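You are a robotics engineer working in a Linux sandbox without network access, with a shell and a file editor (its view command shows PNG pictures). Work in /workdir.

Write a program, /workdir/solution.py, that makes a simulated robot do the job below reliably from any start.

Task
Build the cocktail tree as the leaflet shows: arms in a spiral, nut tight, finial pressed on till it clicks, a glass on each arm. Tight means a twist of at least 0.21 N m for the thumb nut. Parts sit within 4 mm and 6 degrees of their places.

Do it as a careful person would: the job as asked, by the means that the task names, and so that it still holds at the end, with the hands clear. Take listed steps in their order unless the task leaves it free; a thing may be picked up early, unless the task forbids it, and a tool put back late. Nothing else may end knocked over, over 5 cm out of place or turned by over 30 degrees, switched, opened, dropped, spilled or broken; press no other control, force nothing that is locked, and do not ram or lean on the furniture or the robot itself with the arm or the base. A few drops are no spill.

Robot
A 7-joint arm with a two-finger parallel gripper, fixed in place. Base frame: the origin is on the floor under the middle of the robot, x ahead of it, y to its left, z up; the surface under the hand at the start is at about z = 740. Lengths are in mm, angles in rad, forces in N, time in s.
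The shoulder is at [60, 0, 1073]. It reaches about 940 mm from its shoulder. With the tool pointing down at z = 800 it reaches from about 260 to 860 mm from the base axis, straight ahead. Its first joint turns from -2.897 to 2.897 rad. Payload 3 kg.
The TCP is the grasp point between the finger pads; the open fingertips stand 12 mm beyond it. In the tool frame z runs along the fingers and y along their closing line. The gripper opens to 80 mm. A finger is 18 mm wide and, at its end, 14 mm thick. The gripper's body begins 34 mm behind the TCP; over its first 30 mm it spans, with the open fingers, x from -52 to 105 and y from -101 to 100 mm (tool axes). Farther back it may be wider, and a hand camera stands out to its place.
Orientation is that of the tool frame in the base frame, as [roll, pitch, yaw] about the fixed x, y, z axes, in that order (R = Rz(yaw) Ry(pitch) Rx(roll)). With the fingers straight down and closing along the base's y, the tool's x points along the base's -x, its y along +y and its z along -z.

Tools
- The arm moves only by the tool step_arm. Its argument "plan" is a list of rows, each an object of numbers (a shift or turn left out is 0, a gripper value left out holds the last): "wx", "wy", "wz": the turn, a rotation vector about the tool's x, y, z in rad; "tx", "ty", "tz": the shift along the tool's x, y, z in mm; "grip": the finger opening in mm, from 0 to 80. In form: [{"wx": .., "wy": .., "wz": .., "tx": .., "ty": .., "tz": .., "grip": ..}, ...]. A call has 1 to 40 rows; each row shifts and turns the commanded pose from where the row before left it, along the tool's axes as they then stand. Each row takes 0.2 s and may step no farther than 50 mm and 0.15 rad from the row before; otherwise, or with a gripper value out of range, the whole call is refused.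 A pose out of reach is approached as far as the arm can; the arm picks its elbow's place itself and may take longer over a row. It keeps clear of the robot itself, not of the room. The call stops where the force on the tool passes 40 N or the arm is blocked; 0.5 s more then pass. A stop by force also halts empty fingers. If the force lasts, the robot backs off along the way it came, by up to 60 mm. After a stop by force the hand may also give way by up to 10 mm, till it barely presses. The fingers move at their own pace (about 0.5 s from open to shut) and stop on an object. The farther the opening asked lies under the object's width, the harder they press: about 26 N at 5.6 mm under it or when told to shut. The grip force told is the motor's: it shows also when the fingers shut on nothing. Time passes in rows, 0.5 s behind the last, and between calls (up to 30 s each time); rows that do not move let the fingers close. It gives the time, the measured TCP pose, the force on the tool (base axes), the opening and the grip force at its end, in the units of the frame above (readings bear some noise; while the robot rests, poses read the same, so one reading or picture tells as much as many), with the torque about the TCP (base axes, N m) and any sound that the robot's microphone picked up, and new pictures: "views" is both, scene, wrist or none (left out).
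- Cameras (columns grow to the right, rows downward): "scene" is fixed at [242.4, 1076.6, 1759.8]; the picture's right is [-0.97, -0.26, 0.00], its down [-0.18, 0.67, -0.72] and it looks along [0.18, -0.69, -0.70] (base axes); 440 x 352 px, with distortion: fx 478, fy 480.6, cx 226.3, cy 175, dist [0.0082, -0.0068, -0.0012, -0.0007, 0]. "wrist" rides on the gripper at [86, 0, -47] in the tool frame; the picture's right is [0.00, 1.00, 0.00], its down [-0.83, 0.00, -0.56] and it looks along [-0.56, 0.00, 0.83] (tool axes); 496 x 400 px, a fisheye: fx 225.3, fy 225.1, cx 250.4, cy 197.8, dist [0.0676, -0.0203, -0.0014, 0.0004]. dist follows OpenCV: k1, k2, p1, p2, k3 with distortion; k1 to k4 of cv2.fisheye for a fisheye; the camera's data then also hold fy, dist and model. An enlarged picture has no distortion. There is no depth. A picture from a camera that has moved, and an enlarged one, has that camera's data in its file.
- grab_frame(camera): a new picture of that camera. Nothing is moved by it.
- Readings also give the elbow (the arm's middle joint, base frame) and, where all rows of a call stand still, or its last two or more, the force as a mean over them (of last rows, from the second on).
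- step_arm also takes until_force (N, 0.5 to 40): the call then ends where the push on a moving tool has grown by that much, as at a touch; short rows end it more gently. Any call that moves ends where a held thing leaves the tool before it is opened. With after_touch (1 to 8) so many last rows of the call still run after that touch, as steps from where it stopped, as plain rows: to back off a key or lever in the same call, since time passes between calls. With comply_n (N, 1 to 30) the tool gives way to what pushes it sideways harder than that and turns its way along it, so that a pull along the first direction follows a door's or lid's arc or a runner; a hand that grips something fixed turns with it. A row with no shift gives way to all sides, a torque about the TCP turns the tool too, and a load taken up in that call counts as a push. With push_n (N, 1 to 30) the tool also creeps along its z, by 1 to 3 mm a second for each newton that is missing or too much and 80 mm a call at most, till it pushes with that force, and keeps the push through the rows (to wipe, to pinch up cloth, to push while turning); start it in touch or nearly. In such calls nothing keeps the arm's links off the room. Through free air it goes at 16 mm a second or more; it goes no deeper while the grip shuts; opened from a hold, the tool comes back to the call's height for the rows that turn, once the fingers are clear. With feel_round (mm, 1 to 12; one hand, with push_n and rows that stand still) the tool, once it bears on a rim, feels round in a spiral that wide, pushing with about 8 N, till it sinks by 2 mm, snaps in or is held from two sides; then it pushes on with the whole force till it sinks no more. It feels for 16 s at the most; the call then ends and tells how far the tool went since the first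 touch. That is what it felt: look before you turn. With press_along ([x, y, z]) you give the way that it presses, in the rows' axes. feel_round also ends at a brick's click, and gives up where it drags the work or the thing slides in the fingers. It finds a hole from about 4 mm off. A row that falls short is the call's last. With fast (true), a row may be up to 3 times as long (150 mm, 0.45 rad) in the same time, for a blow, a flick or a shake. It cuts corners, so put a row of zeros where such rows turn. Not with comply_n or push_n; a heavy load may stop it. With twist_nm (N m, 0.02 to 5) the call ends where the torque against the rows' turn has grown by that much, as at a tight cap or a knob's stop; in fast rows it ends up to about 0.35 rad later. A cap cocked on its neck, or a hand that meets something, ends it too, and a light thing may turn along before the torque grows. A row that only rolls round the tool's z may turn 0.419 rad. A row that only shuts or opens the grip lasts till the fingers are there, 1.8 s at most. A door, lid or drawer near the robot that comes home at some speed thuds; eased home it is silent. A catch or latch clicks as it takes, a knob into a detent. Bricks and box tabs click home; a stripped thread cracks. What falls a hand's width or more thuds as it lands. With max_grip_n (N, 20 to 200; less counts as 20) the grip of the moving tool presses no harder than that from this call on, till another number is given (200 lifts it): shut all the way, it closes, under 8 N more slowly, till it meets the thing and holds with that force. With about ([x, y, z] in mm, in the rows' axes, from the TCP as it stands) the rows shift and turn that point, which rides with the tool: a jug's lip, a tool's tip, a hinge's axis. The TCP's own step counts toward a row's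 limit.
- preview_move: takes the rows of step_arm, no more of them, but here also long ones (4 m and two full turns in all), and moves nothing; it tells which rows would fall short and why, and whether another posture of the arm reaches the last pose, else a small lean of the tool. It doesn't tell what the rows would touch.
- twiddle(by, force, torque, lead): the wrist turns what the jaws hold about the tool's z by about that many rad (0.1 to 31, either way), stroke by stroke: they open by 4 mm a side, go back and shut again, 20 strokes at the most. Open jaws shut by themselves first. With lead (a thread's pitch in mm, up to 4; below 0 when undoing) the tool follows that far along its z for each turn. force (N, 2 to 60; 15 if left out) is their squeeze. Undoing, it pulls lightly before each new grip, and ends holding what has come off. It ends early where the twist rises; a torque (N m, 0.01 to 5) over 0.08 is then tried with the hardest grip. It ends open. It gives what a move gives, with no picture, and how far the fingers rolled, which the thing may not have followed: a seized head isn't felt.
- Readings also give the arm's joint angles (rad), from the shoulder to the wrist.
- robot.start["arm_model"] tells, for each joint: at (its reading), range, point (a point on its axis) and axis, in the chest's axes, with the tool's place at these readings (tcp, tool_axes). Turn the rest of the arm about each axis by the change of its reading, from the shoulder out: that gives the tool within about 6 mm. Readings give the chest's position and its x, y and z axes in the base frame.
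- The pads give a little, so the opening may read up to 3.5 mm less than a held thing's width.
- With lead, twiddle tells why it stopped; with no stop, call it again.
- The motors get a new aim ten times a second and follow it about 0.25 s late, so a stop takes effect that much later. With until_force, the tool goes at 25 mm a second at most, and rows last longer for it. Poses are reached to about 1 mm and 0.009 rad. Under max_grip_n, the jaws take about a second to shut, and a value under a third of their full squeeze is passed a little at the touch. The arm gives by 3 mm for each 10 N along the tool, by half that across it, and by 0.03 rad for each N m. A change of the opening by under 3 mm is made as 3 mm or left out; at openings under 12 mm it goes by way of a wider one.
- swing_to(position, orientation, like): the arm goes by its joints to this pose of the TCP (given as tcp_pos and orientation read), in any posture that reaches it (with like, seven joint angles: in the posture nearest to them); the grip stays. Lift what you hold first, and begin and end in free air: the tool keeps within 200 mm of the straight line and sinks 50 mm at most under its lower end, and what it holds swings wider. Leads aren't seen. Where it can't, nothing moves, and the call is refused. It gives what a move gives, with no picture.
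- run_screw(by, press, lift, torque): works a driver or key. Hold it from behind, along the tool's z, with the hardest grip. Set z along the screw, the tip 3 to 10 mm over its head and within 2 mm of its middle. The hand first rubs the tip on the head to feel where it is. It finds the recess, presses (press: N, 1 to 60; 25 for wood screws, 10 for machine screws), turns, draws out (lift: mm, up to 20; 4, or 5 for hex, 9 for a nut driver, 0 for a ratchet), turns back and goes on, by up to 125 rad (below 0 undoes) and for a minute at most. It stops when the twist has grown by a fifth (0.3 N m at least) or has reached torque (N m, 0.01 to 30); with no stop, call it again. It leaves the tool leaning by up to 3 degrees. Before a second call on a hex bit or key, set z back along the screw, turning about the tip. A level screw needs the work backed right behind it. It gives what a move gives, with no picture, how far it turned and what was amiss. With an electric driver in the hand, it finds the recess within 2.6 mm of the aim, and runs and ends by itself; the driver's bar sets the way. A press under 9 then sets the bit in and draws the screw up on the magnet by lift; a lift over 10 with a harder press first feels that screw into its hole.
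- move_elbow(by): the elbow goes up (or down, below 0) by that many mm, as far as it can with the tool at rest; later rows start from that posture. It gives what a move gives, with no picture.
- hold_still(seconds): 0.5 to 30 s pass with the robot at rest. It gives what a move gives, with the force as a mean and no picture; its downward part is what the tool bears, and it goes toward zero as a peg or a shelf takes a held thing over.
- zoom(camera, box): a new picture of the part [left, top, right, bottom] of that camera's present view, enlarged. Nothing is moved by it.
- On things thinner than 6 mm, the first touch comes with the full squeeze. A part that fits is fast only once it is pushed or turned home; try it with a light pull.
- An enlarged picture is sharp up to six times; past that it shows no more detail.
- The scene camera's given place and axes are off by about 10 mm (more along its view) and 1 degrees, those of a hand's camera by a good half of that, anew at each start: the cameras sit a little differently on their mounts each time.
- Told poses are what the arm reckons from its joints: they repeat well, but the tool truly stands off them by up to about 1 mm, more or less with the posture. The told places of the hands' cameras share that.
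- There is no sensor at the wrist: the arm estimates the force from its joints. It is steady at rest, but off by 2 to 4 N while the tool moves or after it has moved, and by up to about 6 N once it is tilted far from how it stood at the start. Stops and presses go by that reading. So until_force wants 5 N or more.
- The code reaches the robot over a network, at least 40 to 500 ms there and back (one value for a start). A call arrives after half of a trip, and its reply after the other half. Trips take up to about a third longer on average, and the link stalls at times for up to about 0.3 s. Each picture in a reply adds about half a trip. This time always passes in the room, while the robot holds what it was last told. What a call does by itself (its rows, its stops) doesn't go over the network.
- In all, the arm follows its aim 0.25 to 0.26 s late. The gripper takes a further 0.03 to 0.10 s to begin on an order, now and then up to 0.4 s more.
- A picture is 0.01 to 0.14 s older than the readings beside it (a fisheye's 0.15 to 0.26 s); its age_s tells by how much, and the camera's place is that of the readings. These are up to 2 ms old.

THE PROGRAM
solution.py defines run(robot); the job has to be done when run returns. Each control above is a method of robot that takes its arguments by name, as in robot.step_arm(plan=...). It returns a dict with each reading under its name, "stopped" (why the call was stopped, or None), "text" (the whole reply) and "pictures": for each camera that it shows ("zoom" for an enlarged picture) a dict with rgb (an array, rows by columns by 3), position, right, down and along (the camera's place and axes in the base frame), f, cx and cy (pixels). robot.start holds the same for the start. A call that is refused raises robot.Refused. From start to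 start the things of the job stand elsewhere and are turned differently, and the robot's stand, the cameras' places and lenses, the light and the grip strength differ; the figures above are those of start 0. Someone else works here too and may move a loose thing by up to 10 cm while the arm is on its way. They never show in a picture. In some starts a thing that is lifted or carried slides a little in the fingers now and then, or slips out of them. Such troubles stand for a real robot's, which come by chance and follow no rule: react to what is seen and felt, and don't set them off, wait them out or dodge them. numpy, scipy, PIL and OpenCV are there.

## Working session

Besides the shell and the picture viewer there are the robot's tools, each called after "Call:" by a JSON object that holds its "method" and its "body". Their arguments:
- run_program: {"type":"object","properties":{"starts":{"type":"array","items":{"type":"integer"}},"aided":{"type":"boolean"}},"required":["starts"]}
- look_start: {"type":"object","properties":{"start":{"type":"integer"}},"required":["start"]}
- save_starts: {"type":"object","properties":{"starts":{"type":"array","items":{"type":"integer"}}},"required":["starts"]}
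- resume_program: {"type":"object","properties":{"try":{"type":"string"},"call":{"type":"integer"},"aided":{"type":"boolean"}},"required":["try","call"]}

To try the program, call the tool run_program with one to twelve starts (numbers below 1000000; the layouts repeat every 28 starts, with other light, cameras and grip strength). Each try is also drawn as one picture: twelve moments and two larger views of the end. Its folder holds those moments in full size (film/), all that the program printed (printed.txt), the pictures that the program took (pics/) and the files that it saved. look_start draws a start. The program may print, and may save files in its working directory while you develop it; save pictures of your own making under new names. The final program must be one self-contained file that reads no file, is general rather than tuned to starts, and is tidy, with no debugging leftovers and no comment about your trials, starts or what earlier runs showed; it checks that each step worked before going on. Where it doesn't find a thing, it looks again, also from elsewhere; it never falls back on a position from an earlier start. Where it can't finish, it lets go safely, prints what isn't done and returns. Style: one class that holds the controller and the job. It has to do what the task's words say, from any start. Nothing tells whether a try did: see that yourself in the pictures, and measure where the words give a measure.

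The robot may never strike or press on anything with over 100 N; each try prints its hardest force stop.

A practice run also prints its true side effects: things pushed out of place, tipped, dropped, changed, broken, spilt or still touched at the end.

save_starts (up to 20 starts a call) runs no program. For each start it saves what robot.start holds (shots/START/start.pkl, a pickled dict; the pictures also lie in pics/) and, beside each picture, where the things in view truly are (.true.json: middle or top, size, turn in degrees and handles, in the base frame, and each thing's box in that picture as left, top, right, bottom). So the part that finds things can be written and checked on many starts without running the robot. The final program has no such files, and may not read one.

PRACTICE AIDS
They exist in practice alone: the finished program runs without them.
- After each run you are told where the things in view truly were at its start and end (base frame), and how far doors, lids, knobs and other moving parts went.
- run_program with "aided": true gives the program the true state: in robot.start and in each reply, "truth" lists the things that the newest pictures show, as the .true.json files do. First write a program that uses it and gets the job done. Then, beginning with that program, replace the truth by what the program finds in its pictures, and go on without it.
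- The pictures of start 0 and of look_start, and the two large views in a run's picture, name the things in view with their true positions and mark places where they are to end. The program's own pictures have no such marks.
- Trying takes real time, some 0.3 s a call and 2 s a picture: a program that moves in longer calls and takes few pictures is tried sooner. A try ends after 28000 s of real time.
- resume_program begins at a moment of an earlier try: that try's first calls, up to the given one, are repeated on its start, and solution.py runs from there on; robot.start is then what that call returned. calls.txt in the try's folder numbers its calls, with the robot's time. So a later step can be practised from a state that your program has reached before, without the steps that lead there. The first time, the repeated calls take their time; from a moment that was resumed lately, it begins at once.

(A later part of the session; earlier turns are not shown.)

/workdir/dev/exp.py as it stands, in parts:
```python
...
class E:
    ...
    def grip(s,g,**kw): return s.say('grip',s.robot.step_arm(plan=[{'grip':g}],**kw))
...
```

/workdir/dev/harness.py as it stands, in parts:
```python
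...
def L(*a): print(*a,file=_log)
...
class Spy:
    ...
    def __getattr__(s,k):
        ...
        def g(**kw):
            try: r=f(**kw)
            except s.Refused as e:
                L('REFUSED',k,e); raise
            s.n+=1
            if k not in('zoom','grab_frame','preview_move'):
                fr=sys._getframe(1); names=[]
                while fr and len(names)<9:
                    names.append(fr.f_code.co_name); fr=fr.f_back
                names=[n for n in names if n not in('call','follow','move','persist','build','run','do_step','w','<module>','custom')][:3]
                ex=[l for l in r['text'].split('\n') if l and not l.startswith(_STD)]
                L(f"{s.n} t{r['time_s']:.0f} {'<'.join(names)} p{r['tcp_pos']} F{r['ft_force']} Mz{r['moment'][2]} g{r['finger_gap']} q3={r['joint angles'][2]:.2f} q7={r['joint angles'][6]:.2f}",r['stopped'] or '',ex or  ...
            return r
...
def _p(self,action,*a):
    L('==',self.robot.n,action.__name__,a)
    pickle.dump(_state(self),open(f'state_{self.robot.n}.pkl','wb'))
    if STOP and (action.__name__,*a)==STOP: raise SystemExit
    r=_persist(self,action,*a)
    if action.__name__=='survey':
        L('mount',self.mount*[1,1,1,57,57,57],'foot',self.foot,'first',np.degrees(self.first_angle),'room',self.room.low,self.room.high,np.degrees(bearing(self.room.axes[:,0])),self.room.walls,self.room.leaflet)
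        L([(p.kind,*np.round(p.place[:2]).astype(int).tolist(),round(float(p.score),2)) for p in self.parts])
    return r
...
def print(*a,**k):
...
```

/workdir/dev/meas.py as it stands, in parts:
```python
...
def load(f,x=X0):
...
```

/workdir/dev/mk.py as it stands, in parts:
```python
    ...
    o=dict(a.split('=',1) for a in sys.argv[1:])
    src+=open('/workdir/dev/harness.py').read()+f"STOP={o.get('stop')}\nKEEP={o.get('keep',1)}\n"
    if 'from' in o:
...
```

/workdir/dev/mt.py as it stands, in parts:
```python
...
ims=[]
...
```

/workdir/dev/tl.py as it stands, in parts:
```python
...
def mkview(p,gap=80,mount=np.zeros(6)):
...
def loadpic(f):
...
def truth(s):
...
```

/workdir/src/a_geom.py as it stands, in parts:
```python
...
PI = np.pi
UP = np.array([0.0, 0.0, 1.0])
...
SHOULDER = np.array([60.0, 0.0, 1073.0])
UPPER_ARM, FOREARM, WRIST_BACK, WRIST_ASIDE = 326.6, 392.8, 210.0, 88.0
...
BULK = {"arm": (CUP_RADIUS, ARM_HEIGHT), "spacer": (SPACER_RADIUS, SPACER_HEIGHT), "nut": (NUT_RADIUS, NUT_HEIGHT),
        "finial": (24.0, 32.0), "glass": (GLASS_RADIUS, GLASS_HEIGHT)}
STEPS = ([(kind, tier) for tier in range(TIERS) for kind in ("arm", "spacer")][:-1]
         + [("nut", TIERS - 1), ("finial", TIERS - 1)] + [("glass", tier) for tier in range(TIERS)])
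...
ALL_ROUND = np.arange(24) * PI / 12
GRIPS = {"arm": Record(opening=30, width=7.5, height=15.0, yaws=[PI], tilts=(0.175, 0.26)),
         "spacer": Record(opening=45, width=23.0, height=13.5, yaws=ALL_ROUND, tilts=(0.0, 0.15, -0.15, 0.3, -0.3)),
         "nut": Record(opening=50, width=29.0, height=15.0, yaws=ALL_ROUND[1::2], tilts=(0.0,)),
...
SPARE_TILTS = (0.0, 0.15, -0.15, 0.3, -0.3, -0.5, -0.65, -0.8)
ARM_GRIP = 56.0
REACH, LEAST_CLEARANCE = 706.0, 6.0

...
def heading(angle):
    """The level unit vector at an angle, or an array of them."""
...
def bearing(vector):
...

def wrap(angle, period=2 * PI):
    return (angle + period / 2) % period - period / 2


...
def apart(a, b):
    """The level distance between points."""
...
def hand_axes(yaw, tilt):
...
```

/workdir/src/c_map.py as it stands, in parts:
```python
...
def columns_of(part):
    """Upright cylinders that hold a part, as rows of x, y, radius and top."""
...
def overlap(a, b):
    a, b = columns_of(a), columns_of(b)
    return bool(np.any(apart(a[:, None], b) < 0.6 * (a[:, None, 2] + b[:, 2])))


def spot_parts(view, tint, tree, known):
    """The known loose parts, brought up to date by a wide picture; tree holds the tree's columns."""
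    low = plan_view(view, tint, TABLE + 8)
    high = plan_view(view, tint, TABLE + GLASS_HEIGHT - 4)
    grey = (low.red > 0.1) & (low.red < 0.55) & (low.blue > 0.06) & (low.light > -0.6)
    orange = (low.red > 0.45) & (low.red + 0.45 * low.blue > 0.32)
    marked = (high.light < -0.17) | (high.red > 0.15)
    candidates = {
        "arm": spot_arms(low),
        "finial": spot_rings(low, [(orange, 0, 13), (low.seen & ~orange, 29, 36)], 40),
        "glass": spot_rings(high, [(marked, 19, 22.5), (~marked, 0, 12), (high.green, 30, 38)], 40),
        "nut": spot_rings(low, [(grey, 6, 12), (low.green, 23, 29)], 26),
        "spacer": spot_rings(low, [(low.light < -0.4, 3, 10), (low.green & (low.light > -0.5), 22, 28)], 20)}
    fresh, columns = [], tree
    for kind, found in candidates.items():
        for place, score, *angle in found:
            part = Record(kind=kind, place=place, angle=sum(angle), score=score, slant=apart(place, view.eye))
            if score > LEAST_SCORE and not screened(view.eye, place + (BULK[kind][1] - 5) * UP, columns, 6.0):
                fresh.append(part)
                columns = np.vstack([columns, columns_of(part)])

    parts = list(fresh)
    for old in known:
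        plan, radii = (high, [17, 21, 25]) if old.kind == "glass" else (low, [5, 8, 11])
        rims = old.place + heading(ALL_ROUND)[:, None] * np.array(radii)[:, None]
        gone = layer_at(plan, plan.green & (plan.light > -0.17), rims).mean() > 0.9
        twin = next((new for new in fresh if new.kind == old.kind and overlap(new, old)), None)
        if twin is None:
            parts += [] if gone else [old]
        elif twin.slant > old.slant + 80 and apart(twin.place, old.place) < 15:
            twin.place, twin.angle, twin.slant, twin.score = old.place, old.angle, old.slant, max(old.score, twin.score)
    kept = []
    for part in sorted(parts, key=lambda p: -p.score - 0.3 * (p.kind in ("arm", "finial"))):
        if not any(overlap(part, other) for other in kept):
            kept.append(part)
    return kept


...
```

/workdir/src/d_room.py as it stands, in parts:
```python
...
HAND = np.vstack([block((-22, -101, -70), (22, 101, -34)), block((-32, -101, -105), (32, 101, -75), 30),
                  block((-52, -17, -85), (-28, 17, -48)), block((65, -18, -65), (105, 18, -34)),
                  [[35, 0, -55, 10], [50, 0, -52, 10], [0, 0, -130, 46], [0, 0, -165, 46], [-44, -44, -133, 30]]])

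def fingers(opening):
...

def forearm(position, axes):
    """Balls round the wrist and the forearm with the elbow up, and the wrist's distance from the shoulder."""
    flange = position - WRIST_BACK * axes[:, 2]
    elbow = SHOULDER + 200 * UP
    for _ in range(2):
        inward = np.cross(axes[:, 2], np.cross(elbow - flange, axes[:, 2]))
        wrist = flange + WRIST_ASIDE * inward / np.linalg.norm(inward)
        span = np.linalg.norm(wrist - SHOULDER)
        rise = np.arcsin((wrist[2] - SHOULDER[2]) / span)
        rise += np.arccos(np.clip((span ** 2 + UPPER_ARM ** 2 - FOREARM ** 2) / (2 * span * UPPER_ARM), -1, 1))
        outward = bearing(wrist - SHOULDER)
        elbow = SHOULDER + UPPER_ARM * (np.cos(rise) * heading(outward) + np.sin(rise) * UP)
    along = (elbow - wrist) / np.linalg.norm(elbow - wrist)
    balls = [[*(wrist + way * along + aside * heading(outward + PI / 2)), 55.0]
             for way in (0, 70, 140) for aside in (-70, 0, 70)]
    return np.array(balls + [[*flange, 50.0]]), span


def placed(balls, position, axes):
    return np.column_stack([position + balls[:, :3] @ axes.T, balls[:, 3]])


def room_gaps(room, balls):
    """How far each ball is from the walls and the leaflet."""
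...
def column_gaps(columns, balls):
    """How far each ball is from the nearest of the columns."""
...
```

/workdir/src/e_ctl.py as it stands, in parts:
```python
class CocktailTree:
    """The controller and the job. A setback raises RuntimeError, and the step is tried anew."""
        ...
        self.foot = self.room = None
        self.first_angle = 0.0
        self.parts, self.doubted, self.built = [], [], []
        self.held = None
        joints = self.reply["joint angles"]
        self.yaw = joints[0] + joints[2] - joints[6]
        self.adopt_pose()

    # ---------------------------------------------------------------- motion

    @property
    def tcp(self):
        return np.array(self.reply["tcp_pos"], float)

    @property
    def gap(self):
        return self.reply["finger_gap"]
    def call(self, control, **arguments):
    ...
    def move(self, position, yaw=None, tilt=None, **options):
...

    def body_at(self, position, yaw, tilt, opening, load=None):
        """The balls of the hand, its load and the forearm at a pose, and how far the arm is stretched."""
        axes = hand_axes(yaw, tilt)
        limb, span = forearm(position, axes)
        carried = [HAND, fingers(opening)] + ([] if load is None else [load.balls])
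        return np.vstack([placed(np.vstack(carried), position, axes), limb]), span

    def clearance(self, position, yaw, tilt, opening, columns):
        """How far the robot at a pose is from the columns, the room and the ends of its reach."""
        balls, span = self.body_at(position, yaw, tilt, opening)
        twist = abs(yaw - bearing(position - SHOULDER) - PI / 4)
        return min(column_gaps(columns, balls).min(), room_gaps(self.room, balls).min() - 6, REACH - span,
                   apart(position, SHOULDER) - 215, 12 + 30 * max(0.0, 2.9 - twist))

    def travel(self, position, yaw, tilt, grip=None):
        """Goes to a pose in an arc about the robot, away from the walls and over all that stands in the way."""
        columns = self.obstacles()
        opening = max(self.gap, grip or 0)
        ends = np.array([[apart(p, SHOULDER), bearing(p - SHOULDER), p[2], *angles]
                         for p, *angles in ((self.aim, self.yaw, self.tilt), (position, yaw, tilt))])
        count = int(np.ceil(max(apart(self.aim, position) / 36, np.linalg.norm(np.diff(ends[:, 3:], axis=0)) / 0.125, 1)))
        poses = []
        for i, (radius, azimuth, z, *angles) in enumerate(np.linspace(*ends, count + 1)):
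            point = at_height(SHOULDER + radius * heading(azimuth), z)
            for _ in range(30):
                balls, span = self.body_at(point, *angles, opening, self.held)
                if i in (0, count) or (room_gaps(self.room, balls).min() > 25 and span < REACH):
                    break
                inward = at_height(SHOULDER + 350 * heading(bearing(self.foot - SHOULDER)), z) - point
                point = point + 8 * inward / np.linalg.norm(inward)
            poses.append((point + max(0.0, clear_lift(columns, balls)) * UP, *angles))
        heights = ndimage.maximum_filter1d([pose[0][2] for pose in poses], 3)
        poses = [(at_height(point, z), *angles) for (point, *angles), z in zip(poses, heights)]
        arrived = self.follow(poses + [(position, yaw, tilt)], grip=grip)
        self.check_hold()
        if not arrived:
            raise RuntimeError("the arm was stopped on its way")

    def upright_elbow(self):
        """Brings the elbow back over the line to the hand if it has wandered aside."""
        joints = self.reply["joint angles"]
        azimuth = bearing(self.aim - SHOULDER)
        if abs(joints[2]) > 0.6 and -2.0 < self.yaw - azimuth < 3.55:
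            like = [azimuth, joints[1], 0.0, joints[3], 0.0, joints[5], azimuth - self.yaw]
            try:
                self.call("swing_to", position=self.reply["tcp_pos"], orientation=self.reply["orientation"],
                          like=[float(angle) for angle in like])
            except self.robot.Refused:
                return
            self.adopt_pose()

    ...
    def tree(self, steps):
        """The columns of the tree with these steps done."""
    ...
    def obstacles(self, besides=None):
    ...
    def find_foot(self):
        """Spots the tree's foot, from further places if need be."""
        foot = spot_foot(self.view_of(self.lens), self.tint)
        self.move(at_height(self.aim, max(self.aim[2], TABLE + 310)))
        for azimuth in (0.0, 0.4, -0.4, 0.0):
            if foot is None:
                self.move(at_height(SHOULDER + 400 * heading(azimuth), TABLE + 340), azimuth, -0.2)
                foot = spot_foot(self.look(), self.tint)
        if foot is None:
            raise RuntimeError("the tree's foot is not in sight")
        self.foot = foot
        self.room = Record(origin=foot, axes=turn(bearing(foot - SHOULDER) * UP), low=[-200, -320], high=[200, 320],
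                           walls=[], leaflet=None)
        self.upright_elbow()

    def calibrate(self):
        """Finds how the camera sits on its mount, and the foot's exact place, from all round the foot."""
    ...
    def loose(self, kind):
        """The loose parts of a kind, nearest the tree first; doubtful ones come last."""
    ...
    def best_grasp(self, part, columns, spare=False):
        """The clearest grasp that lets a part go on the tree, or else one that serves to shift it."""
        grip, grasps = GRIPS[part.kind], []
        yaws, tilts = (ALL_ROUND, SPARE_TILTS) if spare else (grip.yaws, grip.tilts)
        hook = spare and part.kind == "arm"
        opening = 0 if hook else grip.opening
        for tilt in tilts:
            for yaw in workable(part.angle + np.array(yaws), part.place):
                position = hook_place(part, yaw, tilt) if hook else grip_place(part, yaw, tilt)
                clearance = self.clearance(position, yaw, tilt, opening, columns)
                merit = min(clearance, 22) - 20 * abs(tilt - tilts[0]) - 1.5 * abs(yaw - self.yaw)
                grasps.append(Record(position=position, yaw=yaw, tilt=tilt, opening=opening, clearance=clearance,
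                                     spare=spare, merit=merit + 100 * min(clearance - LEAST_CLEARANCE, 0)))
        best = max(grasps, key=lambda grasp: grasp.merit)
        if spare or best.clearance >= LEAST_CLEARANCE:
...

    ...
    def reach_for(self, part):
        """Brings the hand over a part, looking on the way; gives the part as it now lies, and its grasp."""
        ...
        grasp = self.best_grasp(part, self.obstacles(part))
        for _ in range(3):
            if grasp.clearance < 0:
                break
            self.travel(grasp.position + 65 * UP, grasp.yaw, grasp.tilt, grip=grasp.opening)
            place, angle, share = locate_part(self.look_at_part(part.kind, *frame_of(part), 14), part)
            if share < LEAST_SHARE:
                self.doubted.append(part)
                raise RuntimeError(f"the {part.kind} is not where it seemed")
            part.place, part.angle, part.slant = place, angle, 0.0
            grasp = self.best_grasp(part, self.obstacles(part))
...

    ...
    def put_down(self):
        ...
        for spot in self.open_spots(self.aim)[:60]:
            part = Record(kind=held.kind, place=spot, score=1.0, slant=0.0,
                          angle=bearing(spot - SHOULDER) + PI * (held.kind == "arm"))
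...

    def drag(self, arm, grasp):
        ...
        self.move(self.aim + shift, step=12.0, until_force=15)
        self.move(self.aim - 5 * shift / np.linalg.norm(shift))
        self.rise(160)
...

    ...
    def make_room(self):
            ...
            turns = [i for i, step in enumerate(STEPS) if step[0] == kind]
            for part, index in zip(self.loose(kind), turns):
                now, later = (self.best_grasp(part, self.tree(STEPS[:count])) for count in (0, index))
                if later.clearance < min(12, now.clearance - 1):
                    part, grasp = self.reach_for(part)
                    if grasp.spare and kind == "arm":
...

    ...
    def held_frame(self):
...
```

```bash
cd /workdir; ls runs/012_start0/pics | head -30; python3 - <<'EOF'
import re
c=open('src/c_map.py').read()
c=c.replace('''(low.seen & ~orange, 29, 36)], 40),''','''(low.green, 30, 37)], 40),''')
c=c.replace("< 0.6 * (a[:, None, 2] + b[:, 2])","< 0.85 * (a[:, None, 2] + b[:, 2])")
open('src/c_map.py','w').write(c)
EOF
cat > dev/rs.py <<'EOF'
# replay spot_parts on a run's wide pictures
exec(open('/workdir/dev/tl.py').read())
def replay(run,upto=999,verbose=True):
    st=pickle.load(open(sorted(glob.glob(f'/workdir/runs/{run}/state_*.pkl'),key=lambda f:int(f.split('_')[-1][:-4]))[-1],'rb'))
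    x,y,_=st['foot']; tree=np.array([[x,y,65,758],[x,y,13,940]]); parts=[]
    for f in sorted(glob.glob(f'/workdir/runs/{run}/pics/*wrist.png'))[1:upto]:
        v=mkview(loadpic(f[:-4]),80,st['mount'])
        if verbose: print(f[-14:-10],[(p.kind[0]+p.kind[-1],*np.round(p.place[:2]).astype(int).tolist(),round(float(p.score),2)) for p in spot_parts(v,st['tint'],tree,[])])
        parts=spot_parts(v,st['tint'],tree,parts)
        print('   ',{k:sum(p.kind==k for p in parts) for k in BULK})
    return parts
if __name__=='__main__': replay(sys.argv[1],int(sys.argv[2]))
EOF
python3 dev/rs.py 012_start0 7 | tr -d "'"
python3 - <<'EOF'
exec(open('/workdir/dev/tl.py').read())
R=[]
for s in range(20):
    T=truth(s); R.append(min((int(apart(t['centre'],SHOULDER)),t['name'][-6:]) for t in T))
print(sorted(R))
EOF
```

```text
000_scene.json
000_scene.png
000_wrist.json
000_wrist.png
004_zoom.json
004_zoom.png
006_zoom.json
006_zoom.png
009_zoom.json
009_zoom.png
012_zoom.json
012_zoom.png
014_zoom.json
014_zoom.png
017_zoom.json
017_zoom.png
019_wrist.json
019_wrist.png
022_wrist.json
022_wrist.png
025_wrist.json
025_wrist.png
028_wrist.json
028_wrist.png
031_wrist.json
031_wrist.png
034_wrist.json
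034_wrist.png
037_wrist.json
037_wrist.png
/019 [(am, 518, 362, 0.86), (am, 413, 132, 0.86), (sr, 306, -77, 1.0), (sr, 350, -145, 1.0), (sr, 330, -37, 0.99), (am, 621, 62, 0.6)]
    {arm: 3, spacer: 3, nut: 0, finial: 0, glass: 0}
/022 [(fl, 544, -253, 1.0), (sr, 306, -75, 1.0), (sr, 330, -33, 1.0), (sr, 350, -141, 1.0), (sr, 568, -313, 0.98), (am, 413, 134, 0.57), (nt, 430, -531, 0.83), (gs, 381, -350, 0.82), (sr, 510, -449, 0.81), (gs, 405, -234, 0.78), (gs, 535, -374, 0.72), (nt, 626, 67, 0.63)]
    {arm: 3, spacer: 5, nut: 1, finial: 1, glass: 3}
/025 [(am, 516, 360, 0.87), (am, 613, 440, 0.84), (am, 696, 240, 0.6), (gs, 671, 152, 0.46)]
    {arm: 5, spacer: 5, nut: 1, finial: 1, glass: 3}
/028 [(fl, 547, -245, 1.0), (nt, 435, -527, 1.0), (sr, 307, -77, 1.0), (sr, 351, -143, 1.0), (sr, 515, -445, 0.97), (gs, 641, -537, 0.88), (gs, 407, -235, 0.81), (gs, 645, -387, 0.77), (gs, 383, -351, 0.76), (gs, 537, -375, 0.7), (nt, 573, -311, 0.44), (sr, 215, -369, 0.36)]
    {arm: 5, spacer: 6, nut: 1, finial: 1, glass: 5}
/031 [(am, 612, 438, 0.86), (am, 514, 358, 0.85), (am, 517, 540, 0.82), (am, 700, 240, 0.52), (am, 621, 64, 0.45)]
    {arm: 6, spacer: 6, nut: 1, finial: 1, glass: 5}
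/034 [(fl, 544, -247, 1.0), (nt, 432, -527, 1.0), (sr, 514, -447, 1.0), (gs, 382, -351, 0.85), (gs, 640, -537, 0.74), (gs, 538, -375, 0.66), (fl, 202, -369, 0.36), (gs, 644, -389, 0.52), (nt, 570, -311, 0.39)]
    {arm: 6, spacer: 5, nut: 1, finial: 2, glass: 5}
[(234, 'spacer'), (253, 'spacer'), (255, 'spacer'), (258, 'spacer'), (270, 'spacer'), (284, 'spacer'), (293, 'spacer'), (295, ' glass'), (299, 'spacer'), (300, 'spacer'), (310, 'spacer'), (325, 'spacer'), (327, 'spacer'), (334, 'spacer'), (342, ' glass'), (345, 'spacer'), (362, 'spacer'), (364, 'spacer'), (374, 'spacer'), (406, ' glass')]
```

```bash
cd /workdir; python3 dev/rs.py 012_start0 11 | tr -d "'" | tail -8; python3 dev/mt.py v/a.png 3 496 runs/012_start0/pics/{019,022,025,028,034,040}_wrist.png
```

```text
/037 [(am, 411, 132, 0.86), (am, 694, 240, 0.84), (am, 520, 537, 0.79), (sr, 304, -77, 1.0), (sr, 330, -35, 1.0), (sr, 350, -143, 1.0), (nt, 516, 359, 0.78)]
    {arm: 6, spacer: 5, nut: 1, finial: 2, glass: 5}
/040 [(am, 411, 137, 0.84), (sr, 305, -77, 1.0), (sr, 329, -37, 1.0), (sr, 511, -447, 1.0), (sr, 569, -313, 1.0), (gs, 406, -235, 0.81), (gs, 536, -375, 0.79), (gs, 382, -351, 0.75), (sr, 347, -145, 0.73), (gs, 220, -369, 0.68), (fl, 551, -249, 0.37)]
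    {arm: 6, spacer: 5, nut: 1, finial: 1, glass: 6}
/043 [(am, 411, 134, 0.87), (am, 520, 537, 0.86), (am, 516, 360, 0.85), (am, 611, 441, 0.77), (sr, 304, -77, 1.0), (sr, 350, -143, 1.0), (sr, 328, -35, 0.98), (gs, 405, -234, 0.84), (fl, 210, -395, 0.52), (fl, 384, -375, 0.47), (sr, 512, -447, 0.39)]
    {arm: 6, spacer: 5, nut: 1, finial: 2, glass: 5}
/046 [(fl, 542, -251, 1.0), (am, 623, 64, 0.87), (am, 696, 242, 0.84), (am, 411, 134, 0.78), (sr, 332, -35, 1.0), (sr, 572, -313, 1.0), (am, 614, 436, 0.66), (gs, 645, -389, 0.89), (gs, 407, -235, 0.82), (nt, 430, -533, 0.77), (fl, 360, -365, 0.45), (fl, 528, -389, 0.41), (sr, 512, -455, 0.44)]
    {arm: 6, spacer: 5, nut: 1, finial: 2, glass: 5}
```

View /workdir/v/a.png

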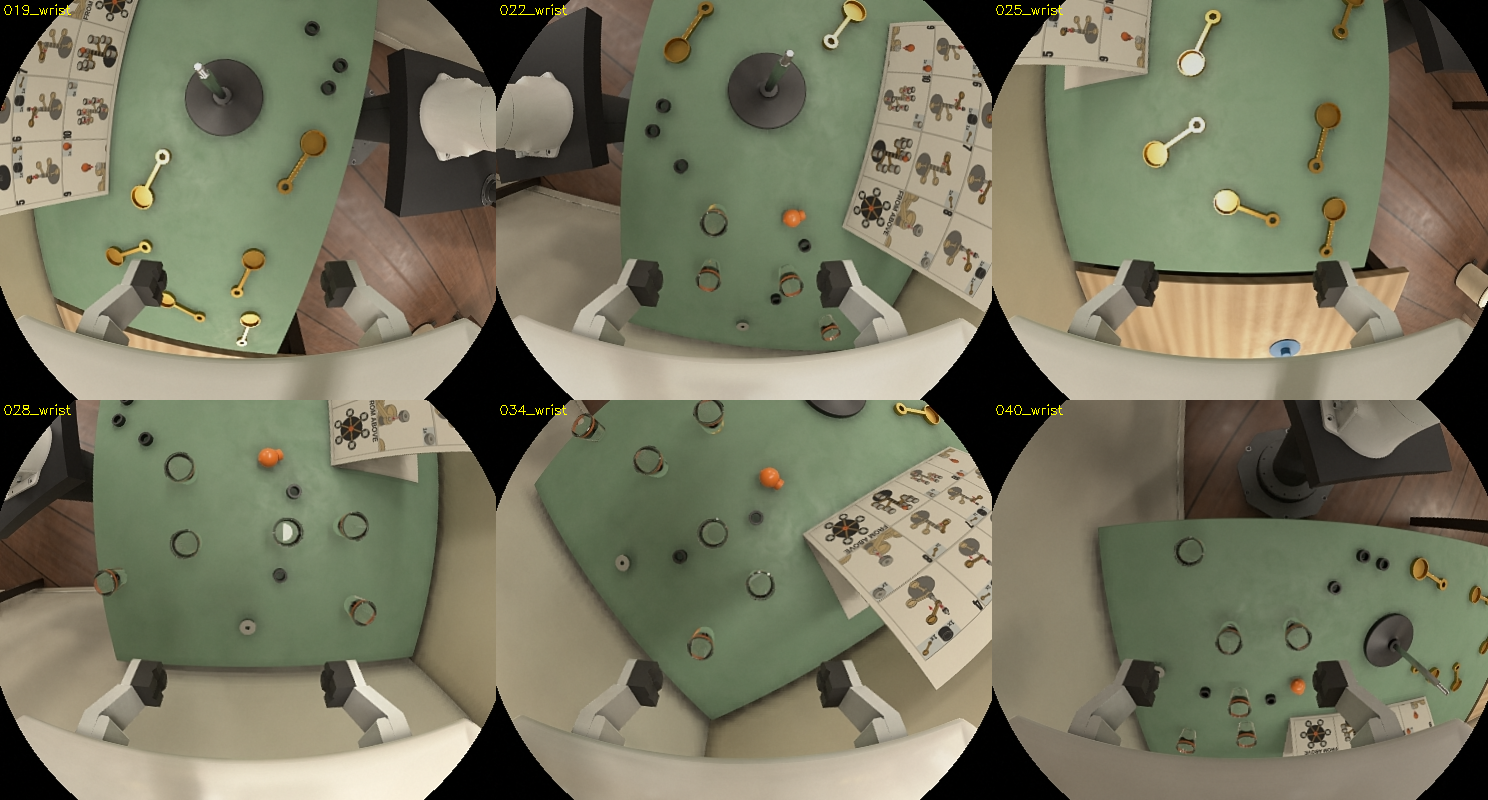

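```bash
cd /workdir; cat > dev/ed.py <<'EOF'
def ed(f,*pairs):
    p='/workdir/'+f; s=open(p).read()
    for a,b in zip(pairs[::2],pairs[1::2]):
        assert s.count(a)==1,(f,s.count(a),a[:70])
        s=s.replace(a,b)
    open(p,'w').write(s)
def between(f,a,b,new):
    p='/workdir/'+f; s=open(p).read(); assert s.count(a)==1,(s.count(a),a)
    i=s.index(a); j=s.index(b,i+1) if b else len(s)
    open(p,'w').write(s[:i]+new+s[j:])
EOF
python3 - <<'EOF'
exec(open('/workdir/dev/ed.py').read())
ed('src/c_map.py','[(orange, 0, 13), (low.green, 30, 37)]','[(orange, 0, 8), (orange, 8, 13), (orange, 0, 13), (low.green, 30, 37)]')
ed('src/a_geom.py','tilts=(0.0, 0.15, -0.15, 0.3, -0.3))','tilts=(0.0, 0.15, -0.15, 0.3, -0.3, -0.45))',
'REACH, LEAST_CLEARANCE = 706.0, 6.0','FOLDED, STRETCHED, LEAST_CLEARANCE = 213.0, 706.0, 6.0')
ed('src/d_room.py','''with the elbow up, and the wrist's distance from the shoulder."""''','''with the elbow up, and how far the wrist is within its reach."""''',
'''    return np.array(balls + [[*flange, 50.0]]), span''','''    return np.array(balls + [[*flange, 50.0]]), min(STRETCHED - span, apart(wrist, SHOULDER) - FOLDED)''')
ed('src/e_ctl.py','''and how far the arm is stretched."""''','''and the reach to spare."""''',
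'limb, span = forearm(position, axes)','limb, reach = forearm(position, axes)','limb]), span','limb]), reach',
'balls, span = self.body_at(position, yaw, tilt, opening)','balls, reach = self.body_at(position, yaw, tilt, opening)',
'''- 6, REACH - span,
                   apart(position, SHOULDER) - 215, 12 + 30 * max(0.0, 2.9 - twist))''','''- 6, reach,
                   12 + 30 * max(0.0, 2.9 - twist))''',
'balls, span = self.body_at(point','balls, reach = self.body_at(point','> 25 and span < REACH)','> 25 and reach > 0)',
'SHOULDER + 350 * heading','SHOULDER + 400 * heading',
'''        yaws, tilts = (ALL_ROUND, SPARE_TILTS) if spare else (grip.yaws, grip.tilts)
''','''        yaws, tilts = grip.yaws, grip.tilts
        if spare:
            yaws, tilts = {"arm": ALL_ROUND, "finial": [0, PI]}.get(part.kind, yaws), SPARE_TILTS
''',
'''        for _ in range(3):
            miss = origin - self.held_frame()[0]
            if np.linalg.norm(miss[:2]) < 0.25:
                break
            self.move(self.aim + miss.clip(-2, 2))
''','''        for _ in range(2):
            miss = origin - self.held_frame()[0]
            if np.linalg.norm(miss[:2]) > 0.55:
                self.move(self.aim + 0.7 * miss.clip(-2, 2))
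''',
'''        self.upright_elbow()

    def calibrate''','''        self.raise_elbow()

    def calibrate''',
'''            raise RuntimeError("the arm was stopped on its way")
''','''            raise RuntimeError("the arm was stopped on its way")
        self.raise_elbow()
''')
between('src/e_ctl.py','    def upright_elbow','    # ------','''    def raise_elbow(self):
        """Brings the elbow back over the line to the hand if it has wandered aside."""
        if abs((self.reply["elbow"] - SHOULDER) @ heading(bearing(self.aim - SHOULDER) + PI / 2)) > 120:
            self.call("move_elbow", by=200)

''')
ed('dev/harness.py','''q3={r['joint angles'][2]:.2f} q7=''','''e{(r['elbow']-SHOULDER)@heading(bearing(r['tcp_pos']-SHOULDER)+PI/2):.0f} q7=''',
'''    L('==',self.robot.n,action.__name__,a)''','''    L('==',self.robot.n,action.__name__,a,time.strftime('%M:%S'))''',
'''        L([(p.kind,*np.round(p.place[:2]).astype(int).tolist(),round(float(p.score),2)) for p in self.parts])''',
'''        L(' '.join(f'{p.kind[:2]}({p.place[0]:.0f},{p.place[1]:.0f}){p.score:.2f}' for p in self.parts))''')
EOF
python3 dev/rs.py 012_start0 11 | tr -d "'" | grep -o '(fl[^)]*)' | tr '\n' ' '; python3 dev/mk.py "stop=('do_step','nut',5)"
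```

```text
(fl, 544, -253, 1.0) (fl, 545, -245, 1.0) (fl, 544, -247, 1.0) (fl, 551, -249, 0.37) (fl, 542, -251, 1.0) 
```

Call:
{"method": "run_program", "body": {"starts": [0]}}

```text
start 0: the program ran to its end; ended at 216 s after 97 calls; force stops 0; side effects: none; picture: runs/014_start0/film.png
truly, at the start (base frame, mm): tree arm middle [506.0, 488.0, 746.0], turned -107.0 degrees; banded shooter glass middle [408.0, -235.0, 768.0], turned 66.0 degrees; tree spacer middle [352.0, -143.0, 747.0], turned -42.0 degrees; tree arm middle [495.0, 315.0, 746.0], turned -116.0 degrees; banded shooter glass middle [647.0, -388.0, 768.0], turned -94.0 degrees; tree spacer middle [307.0, -76.0, 747.0], turned 42.0 degrees; tree arm middle [384.0, 93.0, 746.0], turned -125.0 degrees; banded shooter glass middle [384.0, -351.0, 768.0], turned 40.0 degrees; tree spacer middle [331.0, -35.0, 747.0], turned 144.0 degrees; tree arm middle [654.0, 409.0, 746.0], turned -37.0 degrees; banded shooter glass middle [539.0, -375.0, 768.0], turned 145.0 degrees; tree spacer middle [516.0, -447.0, 747.0], turned 134.0 degrees; tree arm middle [746.0, 257.0, 746.0], turned 17.0 degrees; banded shooter glass middle [643.0, -538.0, 768.0], turned -81.0 degrees; tree spacer middle [573.0, -313.0, 747.0], turned 126.0 degrees; tree arm middle [655.0, 105.0, 746.0], turned 52.0 degrees
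truly, at the end (base frame, mm): tree arm middle [506.0, 488.0, 746.0], turned -107.0 degrees; banded shooter glass middle [408.0, -235.0, 768.0], turned 66.0 degrees; tree spacer middle [352.0, -143.0, 747.0], turned -42.0 degrees; tree arm middle [495.0, 315.0, 746.0], turned -116.0 degrees; banded shooter glass middle [647.0, -388.0, 768.0], turned -94.0 degrees; tree spacer middle [307.0, -76.0, 747.0], turned 42.0 degrees; tree arm middle [460.0, -38.0, 774.0], turned -165.0 degrees; tree spacer middle [331.0, -35.0, 747.0], turned 144.0 degrees; tree arm middle [654.0, 409.0, 746.0], turned -37.0 degrees; banded shooter glass middle [539.0, -375.0, 768.0], turned 145.0 degrees; tree spacer middle [516.0, -447.0, 747.0], turned 134.0 degrees; tree arm middle [746.0, 257.0, 746.0], turned 17.0 degrees; banded shooter glass middle [643.0, -538.0, 768.0], turned -81.0 degrees; tree spacer middle [573.0, -313.0, 747.0], turned 126.0 degrees; tree arm middle [655.0, 105.0, 746.0], turned 52.0 degrees; peach finial middle [587.0, 231.0, 754.0], turned -34.0 degrees
35 Trying again: the arm was stopped on its way.
42 Trying again: the arm was stopped on its way.
82 Trying again: the arm was stopped on its way.
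85 Trying again: the arm was stopped on its way.
88 Trying again: the arm was stopped on its way.
91 Trying again: the arm was stopped on its way.
94 Trying again: the arm was stopped on its way.
97 Stopped, as the arm was stopped on its way. Not done: spacer 1, arm 2, spacer 2, arm 3, spacer 3, arm 4, spacer 4, arm 5, spacer 5, arm 6, nut 6, finial 6, glass 1, glass 2, glass 3, glass 4, glass 5, glass 6.
```

```bash
cd /workdir; cut -c1-300 runs/014_start0/log.txt | sed -n '/make_room ()/,$p' | grep -v 'fit_arm' | head -64 | sed 's/ F\[[^]]*\] Mz[-0-9.]*//'
```

```text
== 29 make_room () 30:19
30 t93 travel<reach_for<make_room p[543.8, -246.6, 915.9] g54.0 e-136 q7=-3.27  
31 t95 raise_elbow<travel<reach_for p[543.7, -246.1, 915.8] g54.0 e-129 q7=-3.46  ['out of reach, approached as far as the arm can: row 1']
33 t98 travel<reach_for<make_room p[543.4, -248.7, 822.5] g54.0 e-117 q7=-3.37  
   fit 34 ball locate_part share 0.86 at [ 542.43 -249.56  756.01] d[ 0.96 -1.04  0.11] w[ 0. -0.  0.]
   fit 34 finial <genexpr> share 0.94 at [ 542.54 -249.55  756.1 ] d[ 0.11  0.01 -0.08] w[7.5 0.5 0. ]
35 t102 travel<reach_for<make_room p[543.3, -249.8, 836.0] g54.0 e56 q7=-3.23 stopped in row 9: the arm was blocked (forearm on something outside); the commanded pose is now the measured one ['the forearm leant on something, up to 35 N', 'stops so far: 1', 'stopped in row 9
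>> 35 Trying again: the arm was stopped on its way.
36 t103 rise<recover<_p p[542.7, -248.5, 919.6] g54.0 e93 q7=-3.33  ['the forearm leant on something, up to 10 N', 'stops so far: 1']
38 t108 travel<reach_for<make_room p[542.9, -245.8, 914.2] g54.0 e8 q7=-3.64  ['stops so far: 1']
40 t111 travel<reach_for<make_room p[539.6, -246.9, 820.2] g54.0 e-108 q7=-3.66  ['stops so far: 1']
   fit 41 ball locate_part share 0.82 at [ 543.04 -249.22  756.  ] d[ 2.99 -1.09  0.1 ] w[0. 0. 0.]
   fit 41 finial <genexpr> share 0.94 at [ 543.14 -249.21  756.07] d[ 0.1   0.01 -0.07] w[7.5 0.9 0. ]
   fit 41 finial <genexpr> share 0.94 at [ 543.15 -249.22  756.08] d[ 0.1  -0.05 -0.07] w[-21.    1.5  -0. ]
42 t117 travel<reach_for<make_room p[542.3, -248.6, 832.7] g54.0 e259 q7=-1.92 stopped in row 19: the arm was blocked; the commanded pose is now the measured one ['the forearm leant on something, up to 26 N', 'stops so far: 2', 'stopped in row 19: the arm was blocked; the co
>> 42 Trying again: the arm was stopped on its way.
43 t118 rise<recover<_p p[541.5, -248.5, 919.8] g54.0 e254 q7=-1.93  ['stops so far: 2']
45 t124 travel<reach_for<make_room p[544.9, -247.6, 914.8] g54.0 e225 q7=-0.96  ['stops so far: 2']
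46 t126 raise_elbow<travel<reach_for p[544.6, -248.1, 915.2] g54.0 e82 q7=-0.50  ['out of reach, approached as far as the arm can: row 1', 'stops so far: 2']
48 t129 travel<reach_for<make_room p[545.8, -249.1, 821.5] g54.0 e93 q7=-0.51  ['stops so far: 2']
   fit 49 ball locate_part share 0.97 at [ 544.11 -248.83  756.07] d[-1.52  0.32  0.17] w[-0. -0.  0.]
   fit 49 finial <genexpr> share 0.97 at [ 544.11 -248.83  756.15] d[0.08 0.   0.03] w[ 7.7 -1.2 -0. ]
50 t131 descend<grab<make_room p[544.4, -248.3, 801.5] g54.0 e99 q7=-0.59  ['stops so far: 2']
51 t134 lower_to<descend<grab p[544.5, -248.3, 760.3] g54.0 e101 q7=-0.59  ['stops so far: 2']
52 t135 descend<grab<make_room p[543.8, -249.3, 756.6] g54.0 e102 q7=-0.59  ['stops so far: 2']
53 t137 set_grip<grab<make_room p[543.8, -249.1, 756.5] g30.5 e103 q7=-0.59  ['stops so far: 2']
54 t143 travel<put_down<make_room p[582.1, 233.4, 797.8] g30.5 e33 q7=-0.09  ['stops so far: 2']
55 t145 lower_to<put_down<make_room p[581.7, 232.6, 757.9] g30.5 e33 q7=-0.10  ['stops so far: 2']
56 t147 set_grip<release<put_down p[581.6, 232.6, 758.0] g54.3 e33 q7=-0.10  ['stops so far: 2']
57 t148 rise<put_down<make_room p[581.4, 232.2, 827.5] g54.3 e31 q7=-0.09  ['stops so far: 2']
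== 57 do_step ('arm', 0) 31:01
58 t151 travel<reach_for<take p[378.8, 86.5, 915.5] g30.5 e-51 q7=-0.65  ['stops so far: 2']
60 t155 travel<reach_for<take p[381.4, 89.0, 821.0] g30.5 e56 q7=-1.74  ['stops so far: 2']
   fit 61 arm locate_part share 0.90 at [412.7  133.66 740.71] d[0.74 1.51 0.71] w[ 0.  -0.  -1.2]
62 t157 descend<grab<take p[380.2, 88.5, 800.5] g30.5 e99 q7=-1.93  ['stops so far: 2']
63 t160 lower_to<descend<grab p[380.3, 88.1, 759.8] g30.5 e153 q7=-2.12  ['stops so far: 2']
64 t161 descend<grab<take p[380.4, 88.3, 754.2] g30.5 e157 q7=-2.13  ['stops so far: 2']
65 t162 set_grip<grab<take p[380.3, 88.2, 754.3] g7.3 e158 q7=-2.13  ['stops so far: 2']
66 t167 travel<bring_camera<sight_stud p[582.7, -5.7, 983.0] g7.3 e183 q7=-0.93  ['stops so far: 2']
67 t168 raise_elbow<travel<bring_camera p[582.5, -5.6, 983.2] g7.3 e55 q7=-0.56  ['out of reach, approached as far as the arm can: row 1', 'stops so far: 2']
   fit 68 stud sight_stud share 0.85 at [507.49 -25.17 740.  ] d[ 0.25 -0.17 -0.  ] w[-0.  0. -0.]
   fit 69 arm look_in_hand share 0.93 at [636.1    8.87 970.2 ] d[ 0.37 -0.2   1.02] w[ 0.1 -0.  -0.1]
   fit 73 arm look_in_hand share 0.90 at [507.   -24.66 913.68] d[ 0.09 -0.3   0.15] w[-0.  -0.   0.1]
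   fit 77 arm look_in_hand share 0.90 at [507.47 -25.17 898.97] d[-0.17 -0.   -0.01] w[-0.1  0.1  0.2]
   fit 81 arm is_seated share 0.86 at [507.66 -25.26 771.81] d[-0.14  0.13  2.81] w[0.  2.6 0.1]
== 81 do_step ('spacer', 0) 31:37
82 t196 travel<reach_for<take p[350.5, -35.7, 915.0] g45.4 e276 q7=-1.89  ['out of reach, approached as far as the arm can: row 8 (row 8: joint 4 at its end (1 is at the shoulder); short by 23.0 mm and 0.035 rad)', 'stops so far: 2']
>> 82 Trying again: the arm was stopped on its way.
83 t197 rise<recover<_p p[350.4, -35.5, 919.8] g45.4 e276 q7=-1.88  ['stops so far: 2']
85 t200 travel<reach_for<take p[347.4, -35.4, 919.2] g45.4 e308 q7=-1.90  ['out of reach, approached as far as the arm can: row 2 (row 2: joint 4 at its end (1 is at the shoulder); short by 20.0 mm and 0.035 rad)', 'stops so far: 2']
>> 85 Trying again: the arm was stopped on its way.
86 t201 rise<recover<_p p[347.7, -35.6, 920.7] g45.4 e308 q7=-1.90  ['stops so far: 2']
88 t203 travel<reach_for<take p[346.5, -36.1, 920.4] g45.4 e320 q7=-1.92  ['out of reach, approached as far as the arm can: row 2 (row 2: joint 4 at its end (1 is at the shoulder); short by 21.0 mm and 0.035 rad)', 'stops so far: 2']
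>> 88 Trying again: the arm was stopped on its way.
89 t205 rise<recover<_p p[346.5, -36.2, 920.4] g45.4 e320 q7=-1.92  ['stops so far: 2']
91 t207 travel<reach_for<take p[345.7, -37.4, 920.4] g45.4 e320 q7=-1.92  ['out of reach, approached as far as the arm can: row 2 (row 2: joint 4 at its end (1 is at the shoulder); short by 19.0 mm and 0.017 rad)', 'stops so far: 2']
>> 91 Trying again: the arm was stopped on its way.
92 t208 rise<recover<_p p[345.7, -37.4, 920.4] g45.4 e320 q7=-1.92  ['stops so far: 2']
94 t212 travel<reach_for<take p[358.3, -31.8, 919.2] g45.4 e309 q7=-1.69  ['out of reach, approached as far as the arm can: row 5 (row 5: joint 4 at its end (1 is at the shoulder); short by 30.0 mm and 0.052 rad)', 'stops so far: 2']
>> 94 Trying again: the arm was stopped on its way.
95 t213 rise<recover<_p p[358.5, -32.0, 920.4] g45.4 e309 q7=-1.69  ['stops so far: 2']
97 t216 travel<reach_for<take p[348.1, -36.6, 918.5] g45.4 e318 q7=-1.92  ['out of reach, approached as far as the arm can: row 4 (row 4: joint 4 at its end (1 is at the shoulder); short by 24.0 mm and 0.035 rad)', 'stops so far: 2']
>> 97 Stopped, as the arm was stopped on its way. Not done: spacer 1, arm 2, spacer 2, arm 3, spacer 3, arm 4, spacer 4, arm 5, spacer 5, arm 6, nut 6, finial 6, glass 1, glass 2, glass 3, glass 4, glass 5, glass 6.
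```

```bash
cd /workdir; python3 - <<'EOF'
exec(open('/workdir/dev/ed.py').read())
between('src/d_room.py','def forearm(','def placed','''def forearm(position, axes, swivel):
    """Balls round the wrist and forearm with the elbow swung aside by an angle, and the wrist's span."""
    tool = axes[:, 2]
    flange = position - WRIST_BACK * tool
    elbow = SHOULDER + 300 * UP
    for _ in range(3):
        inward = unit(elbow - flange - tool * (tool @ (elbow - flange)))
        wrist = flange + WRIST_ASIDE * inward
        span = np.linalg.norm(wrist - SHOULDER)
        out, left = (wrist - SHOULDER) / span, heading(bearing(wrist - SHOULDER) + PI / 2)
        cosine = np.clip((span ** 2 + UPPER_ARM ** 2 - FOREARM ** 2) / (2 * span * UPPER_ARM), -1, 1)
        raised = np.cos(swivel) * np.cross(out, left) + np.sin(swivel) * left
        elbow = SHOULDER + UPPER_ARM * (cosine * out + np.sqrt(1 - cosine ** 2) * raised)
    frame = np.array([unit(elbow - wrist), np.cross(tool, inward)])
    return np.column_stack([wrist + FOREARM_BALLS[:, :2] @ frame, FOREARM_BALLS[:, 2]]), span


''')
ed('src/d_room.py','[0, 0, -165, 46], [-44, -44, -133, 30]]])','''[0, 0, -165, 46], [0, 0, -215, 50],
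                   [0, 0, -250, 48], [-44, -44, -133, 30]]])
# Along the forearm from the wrist, to its left, and radius.
FOREARM_BALLS = np.array([[0, -15, 52], [0, 40, 52], [0, 88, 52], [60, 75, 42], [120, 60, 42], [190, 10, 55], [270, 0, 60]])''')
ed('src/a_geom.py','def wrap(','''def unit(vector):
    return vector / np.linalg.norm(vector)


def wrap(''','FOLDED, STRETCHED, LEAST_CLEARANCE = 213.0, 706.0, 6.0','FOLDED, STRETCHED, LEAST_CLEARANCE = 287.0, 706.0, 6.0')
between('src/e_ctl.py','    def body_at','    def travel','''    def body_at(self, position, yaw, tilt, opening, swivel=0.3, load=None):
        """The balls of the hand, its load and the forearm at a pose, and the reach to spare."""
        axes = hand_axes(yaw, tilt)
        limbs, spans = zip(*[forearm(position, axes, angle) for angle in (0, -swivel, swivel)])
        carried = [HAND, fingers(opening)] + ([] if load is None else [load.balls])
        reach = min(STRETCHED - spans[0], apart(position - WRIST_BACK * axes[:, 2], SHOULDER) - FOLDED)
        return np.vstack([placed(np.vstack(carried), position, axes), *limbs]), reach

    def clearance(self, position, yaw, tilt, opening, columns):
        """How far the robot at a pose is from the columns, the room and the ends of its reach."""
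        balls, reach = self.body_at(position, yaw, tilt, opening)
        twist = abs(yaw - bearing(position - SHOULDER) - PI / 4)
        return min(column_gaps(columns, balls).min(), room_gaps(self.room, balls).min() - 6, reach,
                   12 + 30 * max(0.0, 2.9 - twist))

''')
ed('src/e_ctl.py','self.body_at(point, *angles, opening, self.held)','self.body_at(point, *angles, opening, 0.6, self.held)',
'''        columns = self.obstacles()
        opening = max''','''        self.raise_elbow()
        columns = self.obstacles()
        opening = max''',
'point = point + 8 * inward / np.linalg.norm(inward)','point = point + 8 * unit(inward)',
'5 * shift / np.linalg.norm(shift)','5 * unit(shift)',
'''                now, later = (self.best_grasp(part, self.tree(STEPS[:count])) for count in (0, index))
                if later.clearance < min(12, now.clearance - 1):
''','''                now, later = (max(self.best_grasp(part, self.tree(STEPS[:count]), spare).clearance
                                  for spare in (False, True)) for count in (0, index))
                if later < min(14, now - 1):
''')
ed('dev/harness.py',"q7={r['joint angles'][6]:.2f}\"","q{np.round(r['joint angles'][3:],1)}\"",
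"ex=[l for l in r['text'].split('\\n') if l and not l.startswith(_STD)]","ex=[l for l in r['text'].split('\\n') if l and not l.startswith(_STD+('stops so far','stopped'))]")
EOF
cat > dev/off.py <<'EOF'
# offline access to the controller with a saved state
import glob,pickle,sys,time
for _f in sorted(glob.glob('/workdir/src/?_*.py')): exec(open(_f).read())
np.set_printoptions(suppress=True,precision=2,linewidth=200)
def state(run,call):
    j=CocktailTree.__new__(CocktailTree); vars(j).update(pickle.load(open(glob.glob(f'/workdir/runs/{run}*/state_{call}.pkl')[0],'rb'))); return j
EOF
python3 - <<'EOF'
exec(open('/workdir/dev/off.py').read())
j=state('014',29)
for p in j.parts:
    t=time.time(); g=j.best_grasp(p,j.obstacles(p)); h=j.best_grasp(p,np.vstack([j.obstacles(p),j.tree(STEPS)]))
    print(p.kind,p.place[:2].round(),round(p.score,2),'|',*[f'{x.spare:d} y{x.yaw-bearing(p.place-SHOULDER):.2f} t{x.tilt} c{x.clearance:.0f} |' for x in (g,h)],f'{time.time()-t:.2f}s')
EOF
```

```text
finial [ 542. -246.] 1.0 | 0 y3.61 t-0.6 c3 | 0 y3.61 t-0.6 c3 | 0.07s
arm [412. 131.] 0.87 | 0 y0.59 t0.175 c16 | 1 y-1.25 t0.0 c14 | 0.41s
arm [613. 440.] 0.86 | 0 y1.81 t0.175 c51 | 0 y1.81 t0.175 c51 | 0.01s
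arm [700. 240.] 0.85 | 0 y3.06 t0.175 c10 | 0 y3.06 t0.175 c10 | 0.01s
arm [516. 360.] 0.83 | 0 y0.45 t0.175 c75 | 0 y0.45 t0.175 c75 | 0.01s
arm [521. 538.] 0.78 | 0 y0.39 t0.175 c27 | 0 y0.39 t0.175 c27 | 0.01s
spacer [303. -79.] 1.0 | 0 y0.84 t-0.45 c22 | 0 y0.84 t-0.3 c14 | 0.48s
spacer [329. -36.] 1.0 | 0 y0.66 t-0.3 c22 | 0 y0.66 t-0.15 c8 | 0.48s
spacer [ 514. -446.] 1.0 | 0 y1.30 t0.15 c18 | 0 y1.30 t0.15 c18 | 0.46s
spacer [ 570. -312.] 1.0 | 0 y0.55 t-0.45 c6 | 0 y0.55 t-0.45 c6 | 0.46s
nut [ 432. -528.] 0.97 | 0 y-0.88 t0.0 c12 | 0 y-0.88 t0.0 c12 | 0.04s
glass [ 406. -234.] 0.84 | 0 y0.33 t0.0 c24 | 0 y0.60 t0.0 c24 | 0.23s
spacer [ 347. -145.] 0.82 | 0 y0.21 t0.0 c34 | 0 y1.78 t0.15 c20 | 0.46s
glass [ 384. -350.] 0.79 | 0 y0.56 t0.0 c24 | 0 y0.56 t0.0 c24 | 0.23s
glass [ 220. -368.] 0.78 | 0 y0.90 t0.0 c84 | 0 y0.90 t0.0 c84 | 0.23s
glass [ 539. -374.] 0.77 | 0 y0.40 t0.0 c22 | 0 y0.40 t0.0 c22 | 0.23s
glass [ 641. -538.] 0.74 | 0 y0.49 t0.15 c23 | 0 y0.49 t0.15 c23 | 0.23s
arm [621.  62.] 0.38 | 1 y-0.25 t0.0 c39 | 1 y-0.25 t-0.15 c33 | 0.59s
glass [ 643. -388.] 0.57 | 0 y0.85 t0.0 c24 | 0 y0.85 t0.0 c24 | 0.23s
```

```bash
cd /workdir; python3 - <<'EOF'
exec(open('/workdir/dev/ed.py').read())
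ed('src/c_map.py','score=score, slant=apart(place, view.eye))','score=score, slant=apart(place, view.eye), exact=False)',
'''        elif twin.slant > old.slant + 80 and apart(twin.place, old.place) < 15:
            twin.place, twin.angle, twin.slant, twin.score = old.place, old.angle, old.slant, max(old.score, twin.score)
''','''        elif (apart(columns_of(twin)[-1], columns_of(old)[-1]) < 10
              and old.score - old.slant / 800 > twin.score - twin.slant / 800):
            vars(twin).update(vars(old))
''')
ed('src/e_ctl.py','''        yaws, tilts = grip.yaws, grip.tilts
        if spare:
            yaws, tilts = {"arm": ALL_ROUND, "finial": [0, PI]}.get(part.kind, yaws), SPARE_TILTS
''','''        yaws, tilts = grip.yaws, SPARE_TILTS if spare else grip.tilts
        if part.kind == "finial" and not part.exact:
            yaws, tilts = ALL_ROUND, SPARE_TILTS
        elif spare:
            yaws = {"arm": ALL_ROUND, "finial": [0, PI]}.get(part.kind, yaws)
''',
'part.place, part.angle, part.slant = place, angle, 0.0','vars(part).update(place=place, angle=angle, score=1.0, slant=0.0, exact=True)',
'place=spot, score=1.0, slant=0.0,','place=spot, score=0.9, slant=100.0, exact=True,',
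'''            for part, index in zip(self.loose(kind), turns):
''','''            for part, index in zip(self.loose(kind), turns):
                if kind == "finial" and apart(part.place, self.foot) < 260:
                    part, _ = self.reach_for(part)
''')
EOF
python3 dev/mk.py "stop=('do_step','nut',5)"
```

```text
(no output)
```

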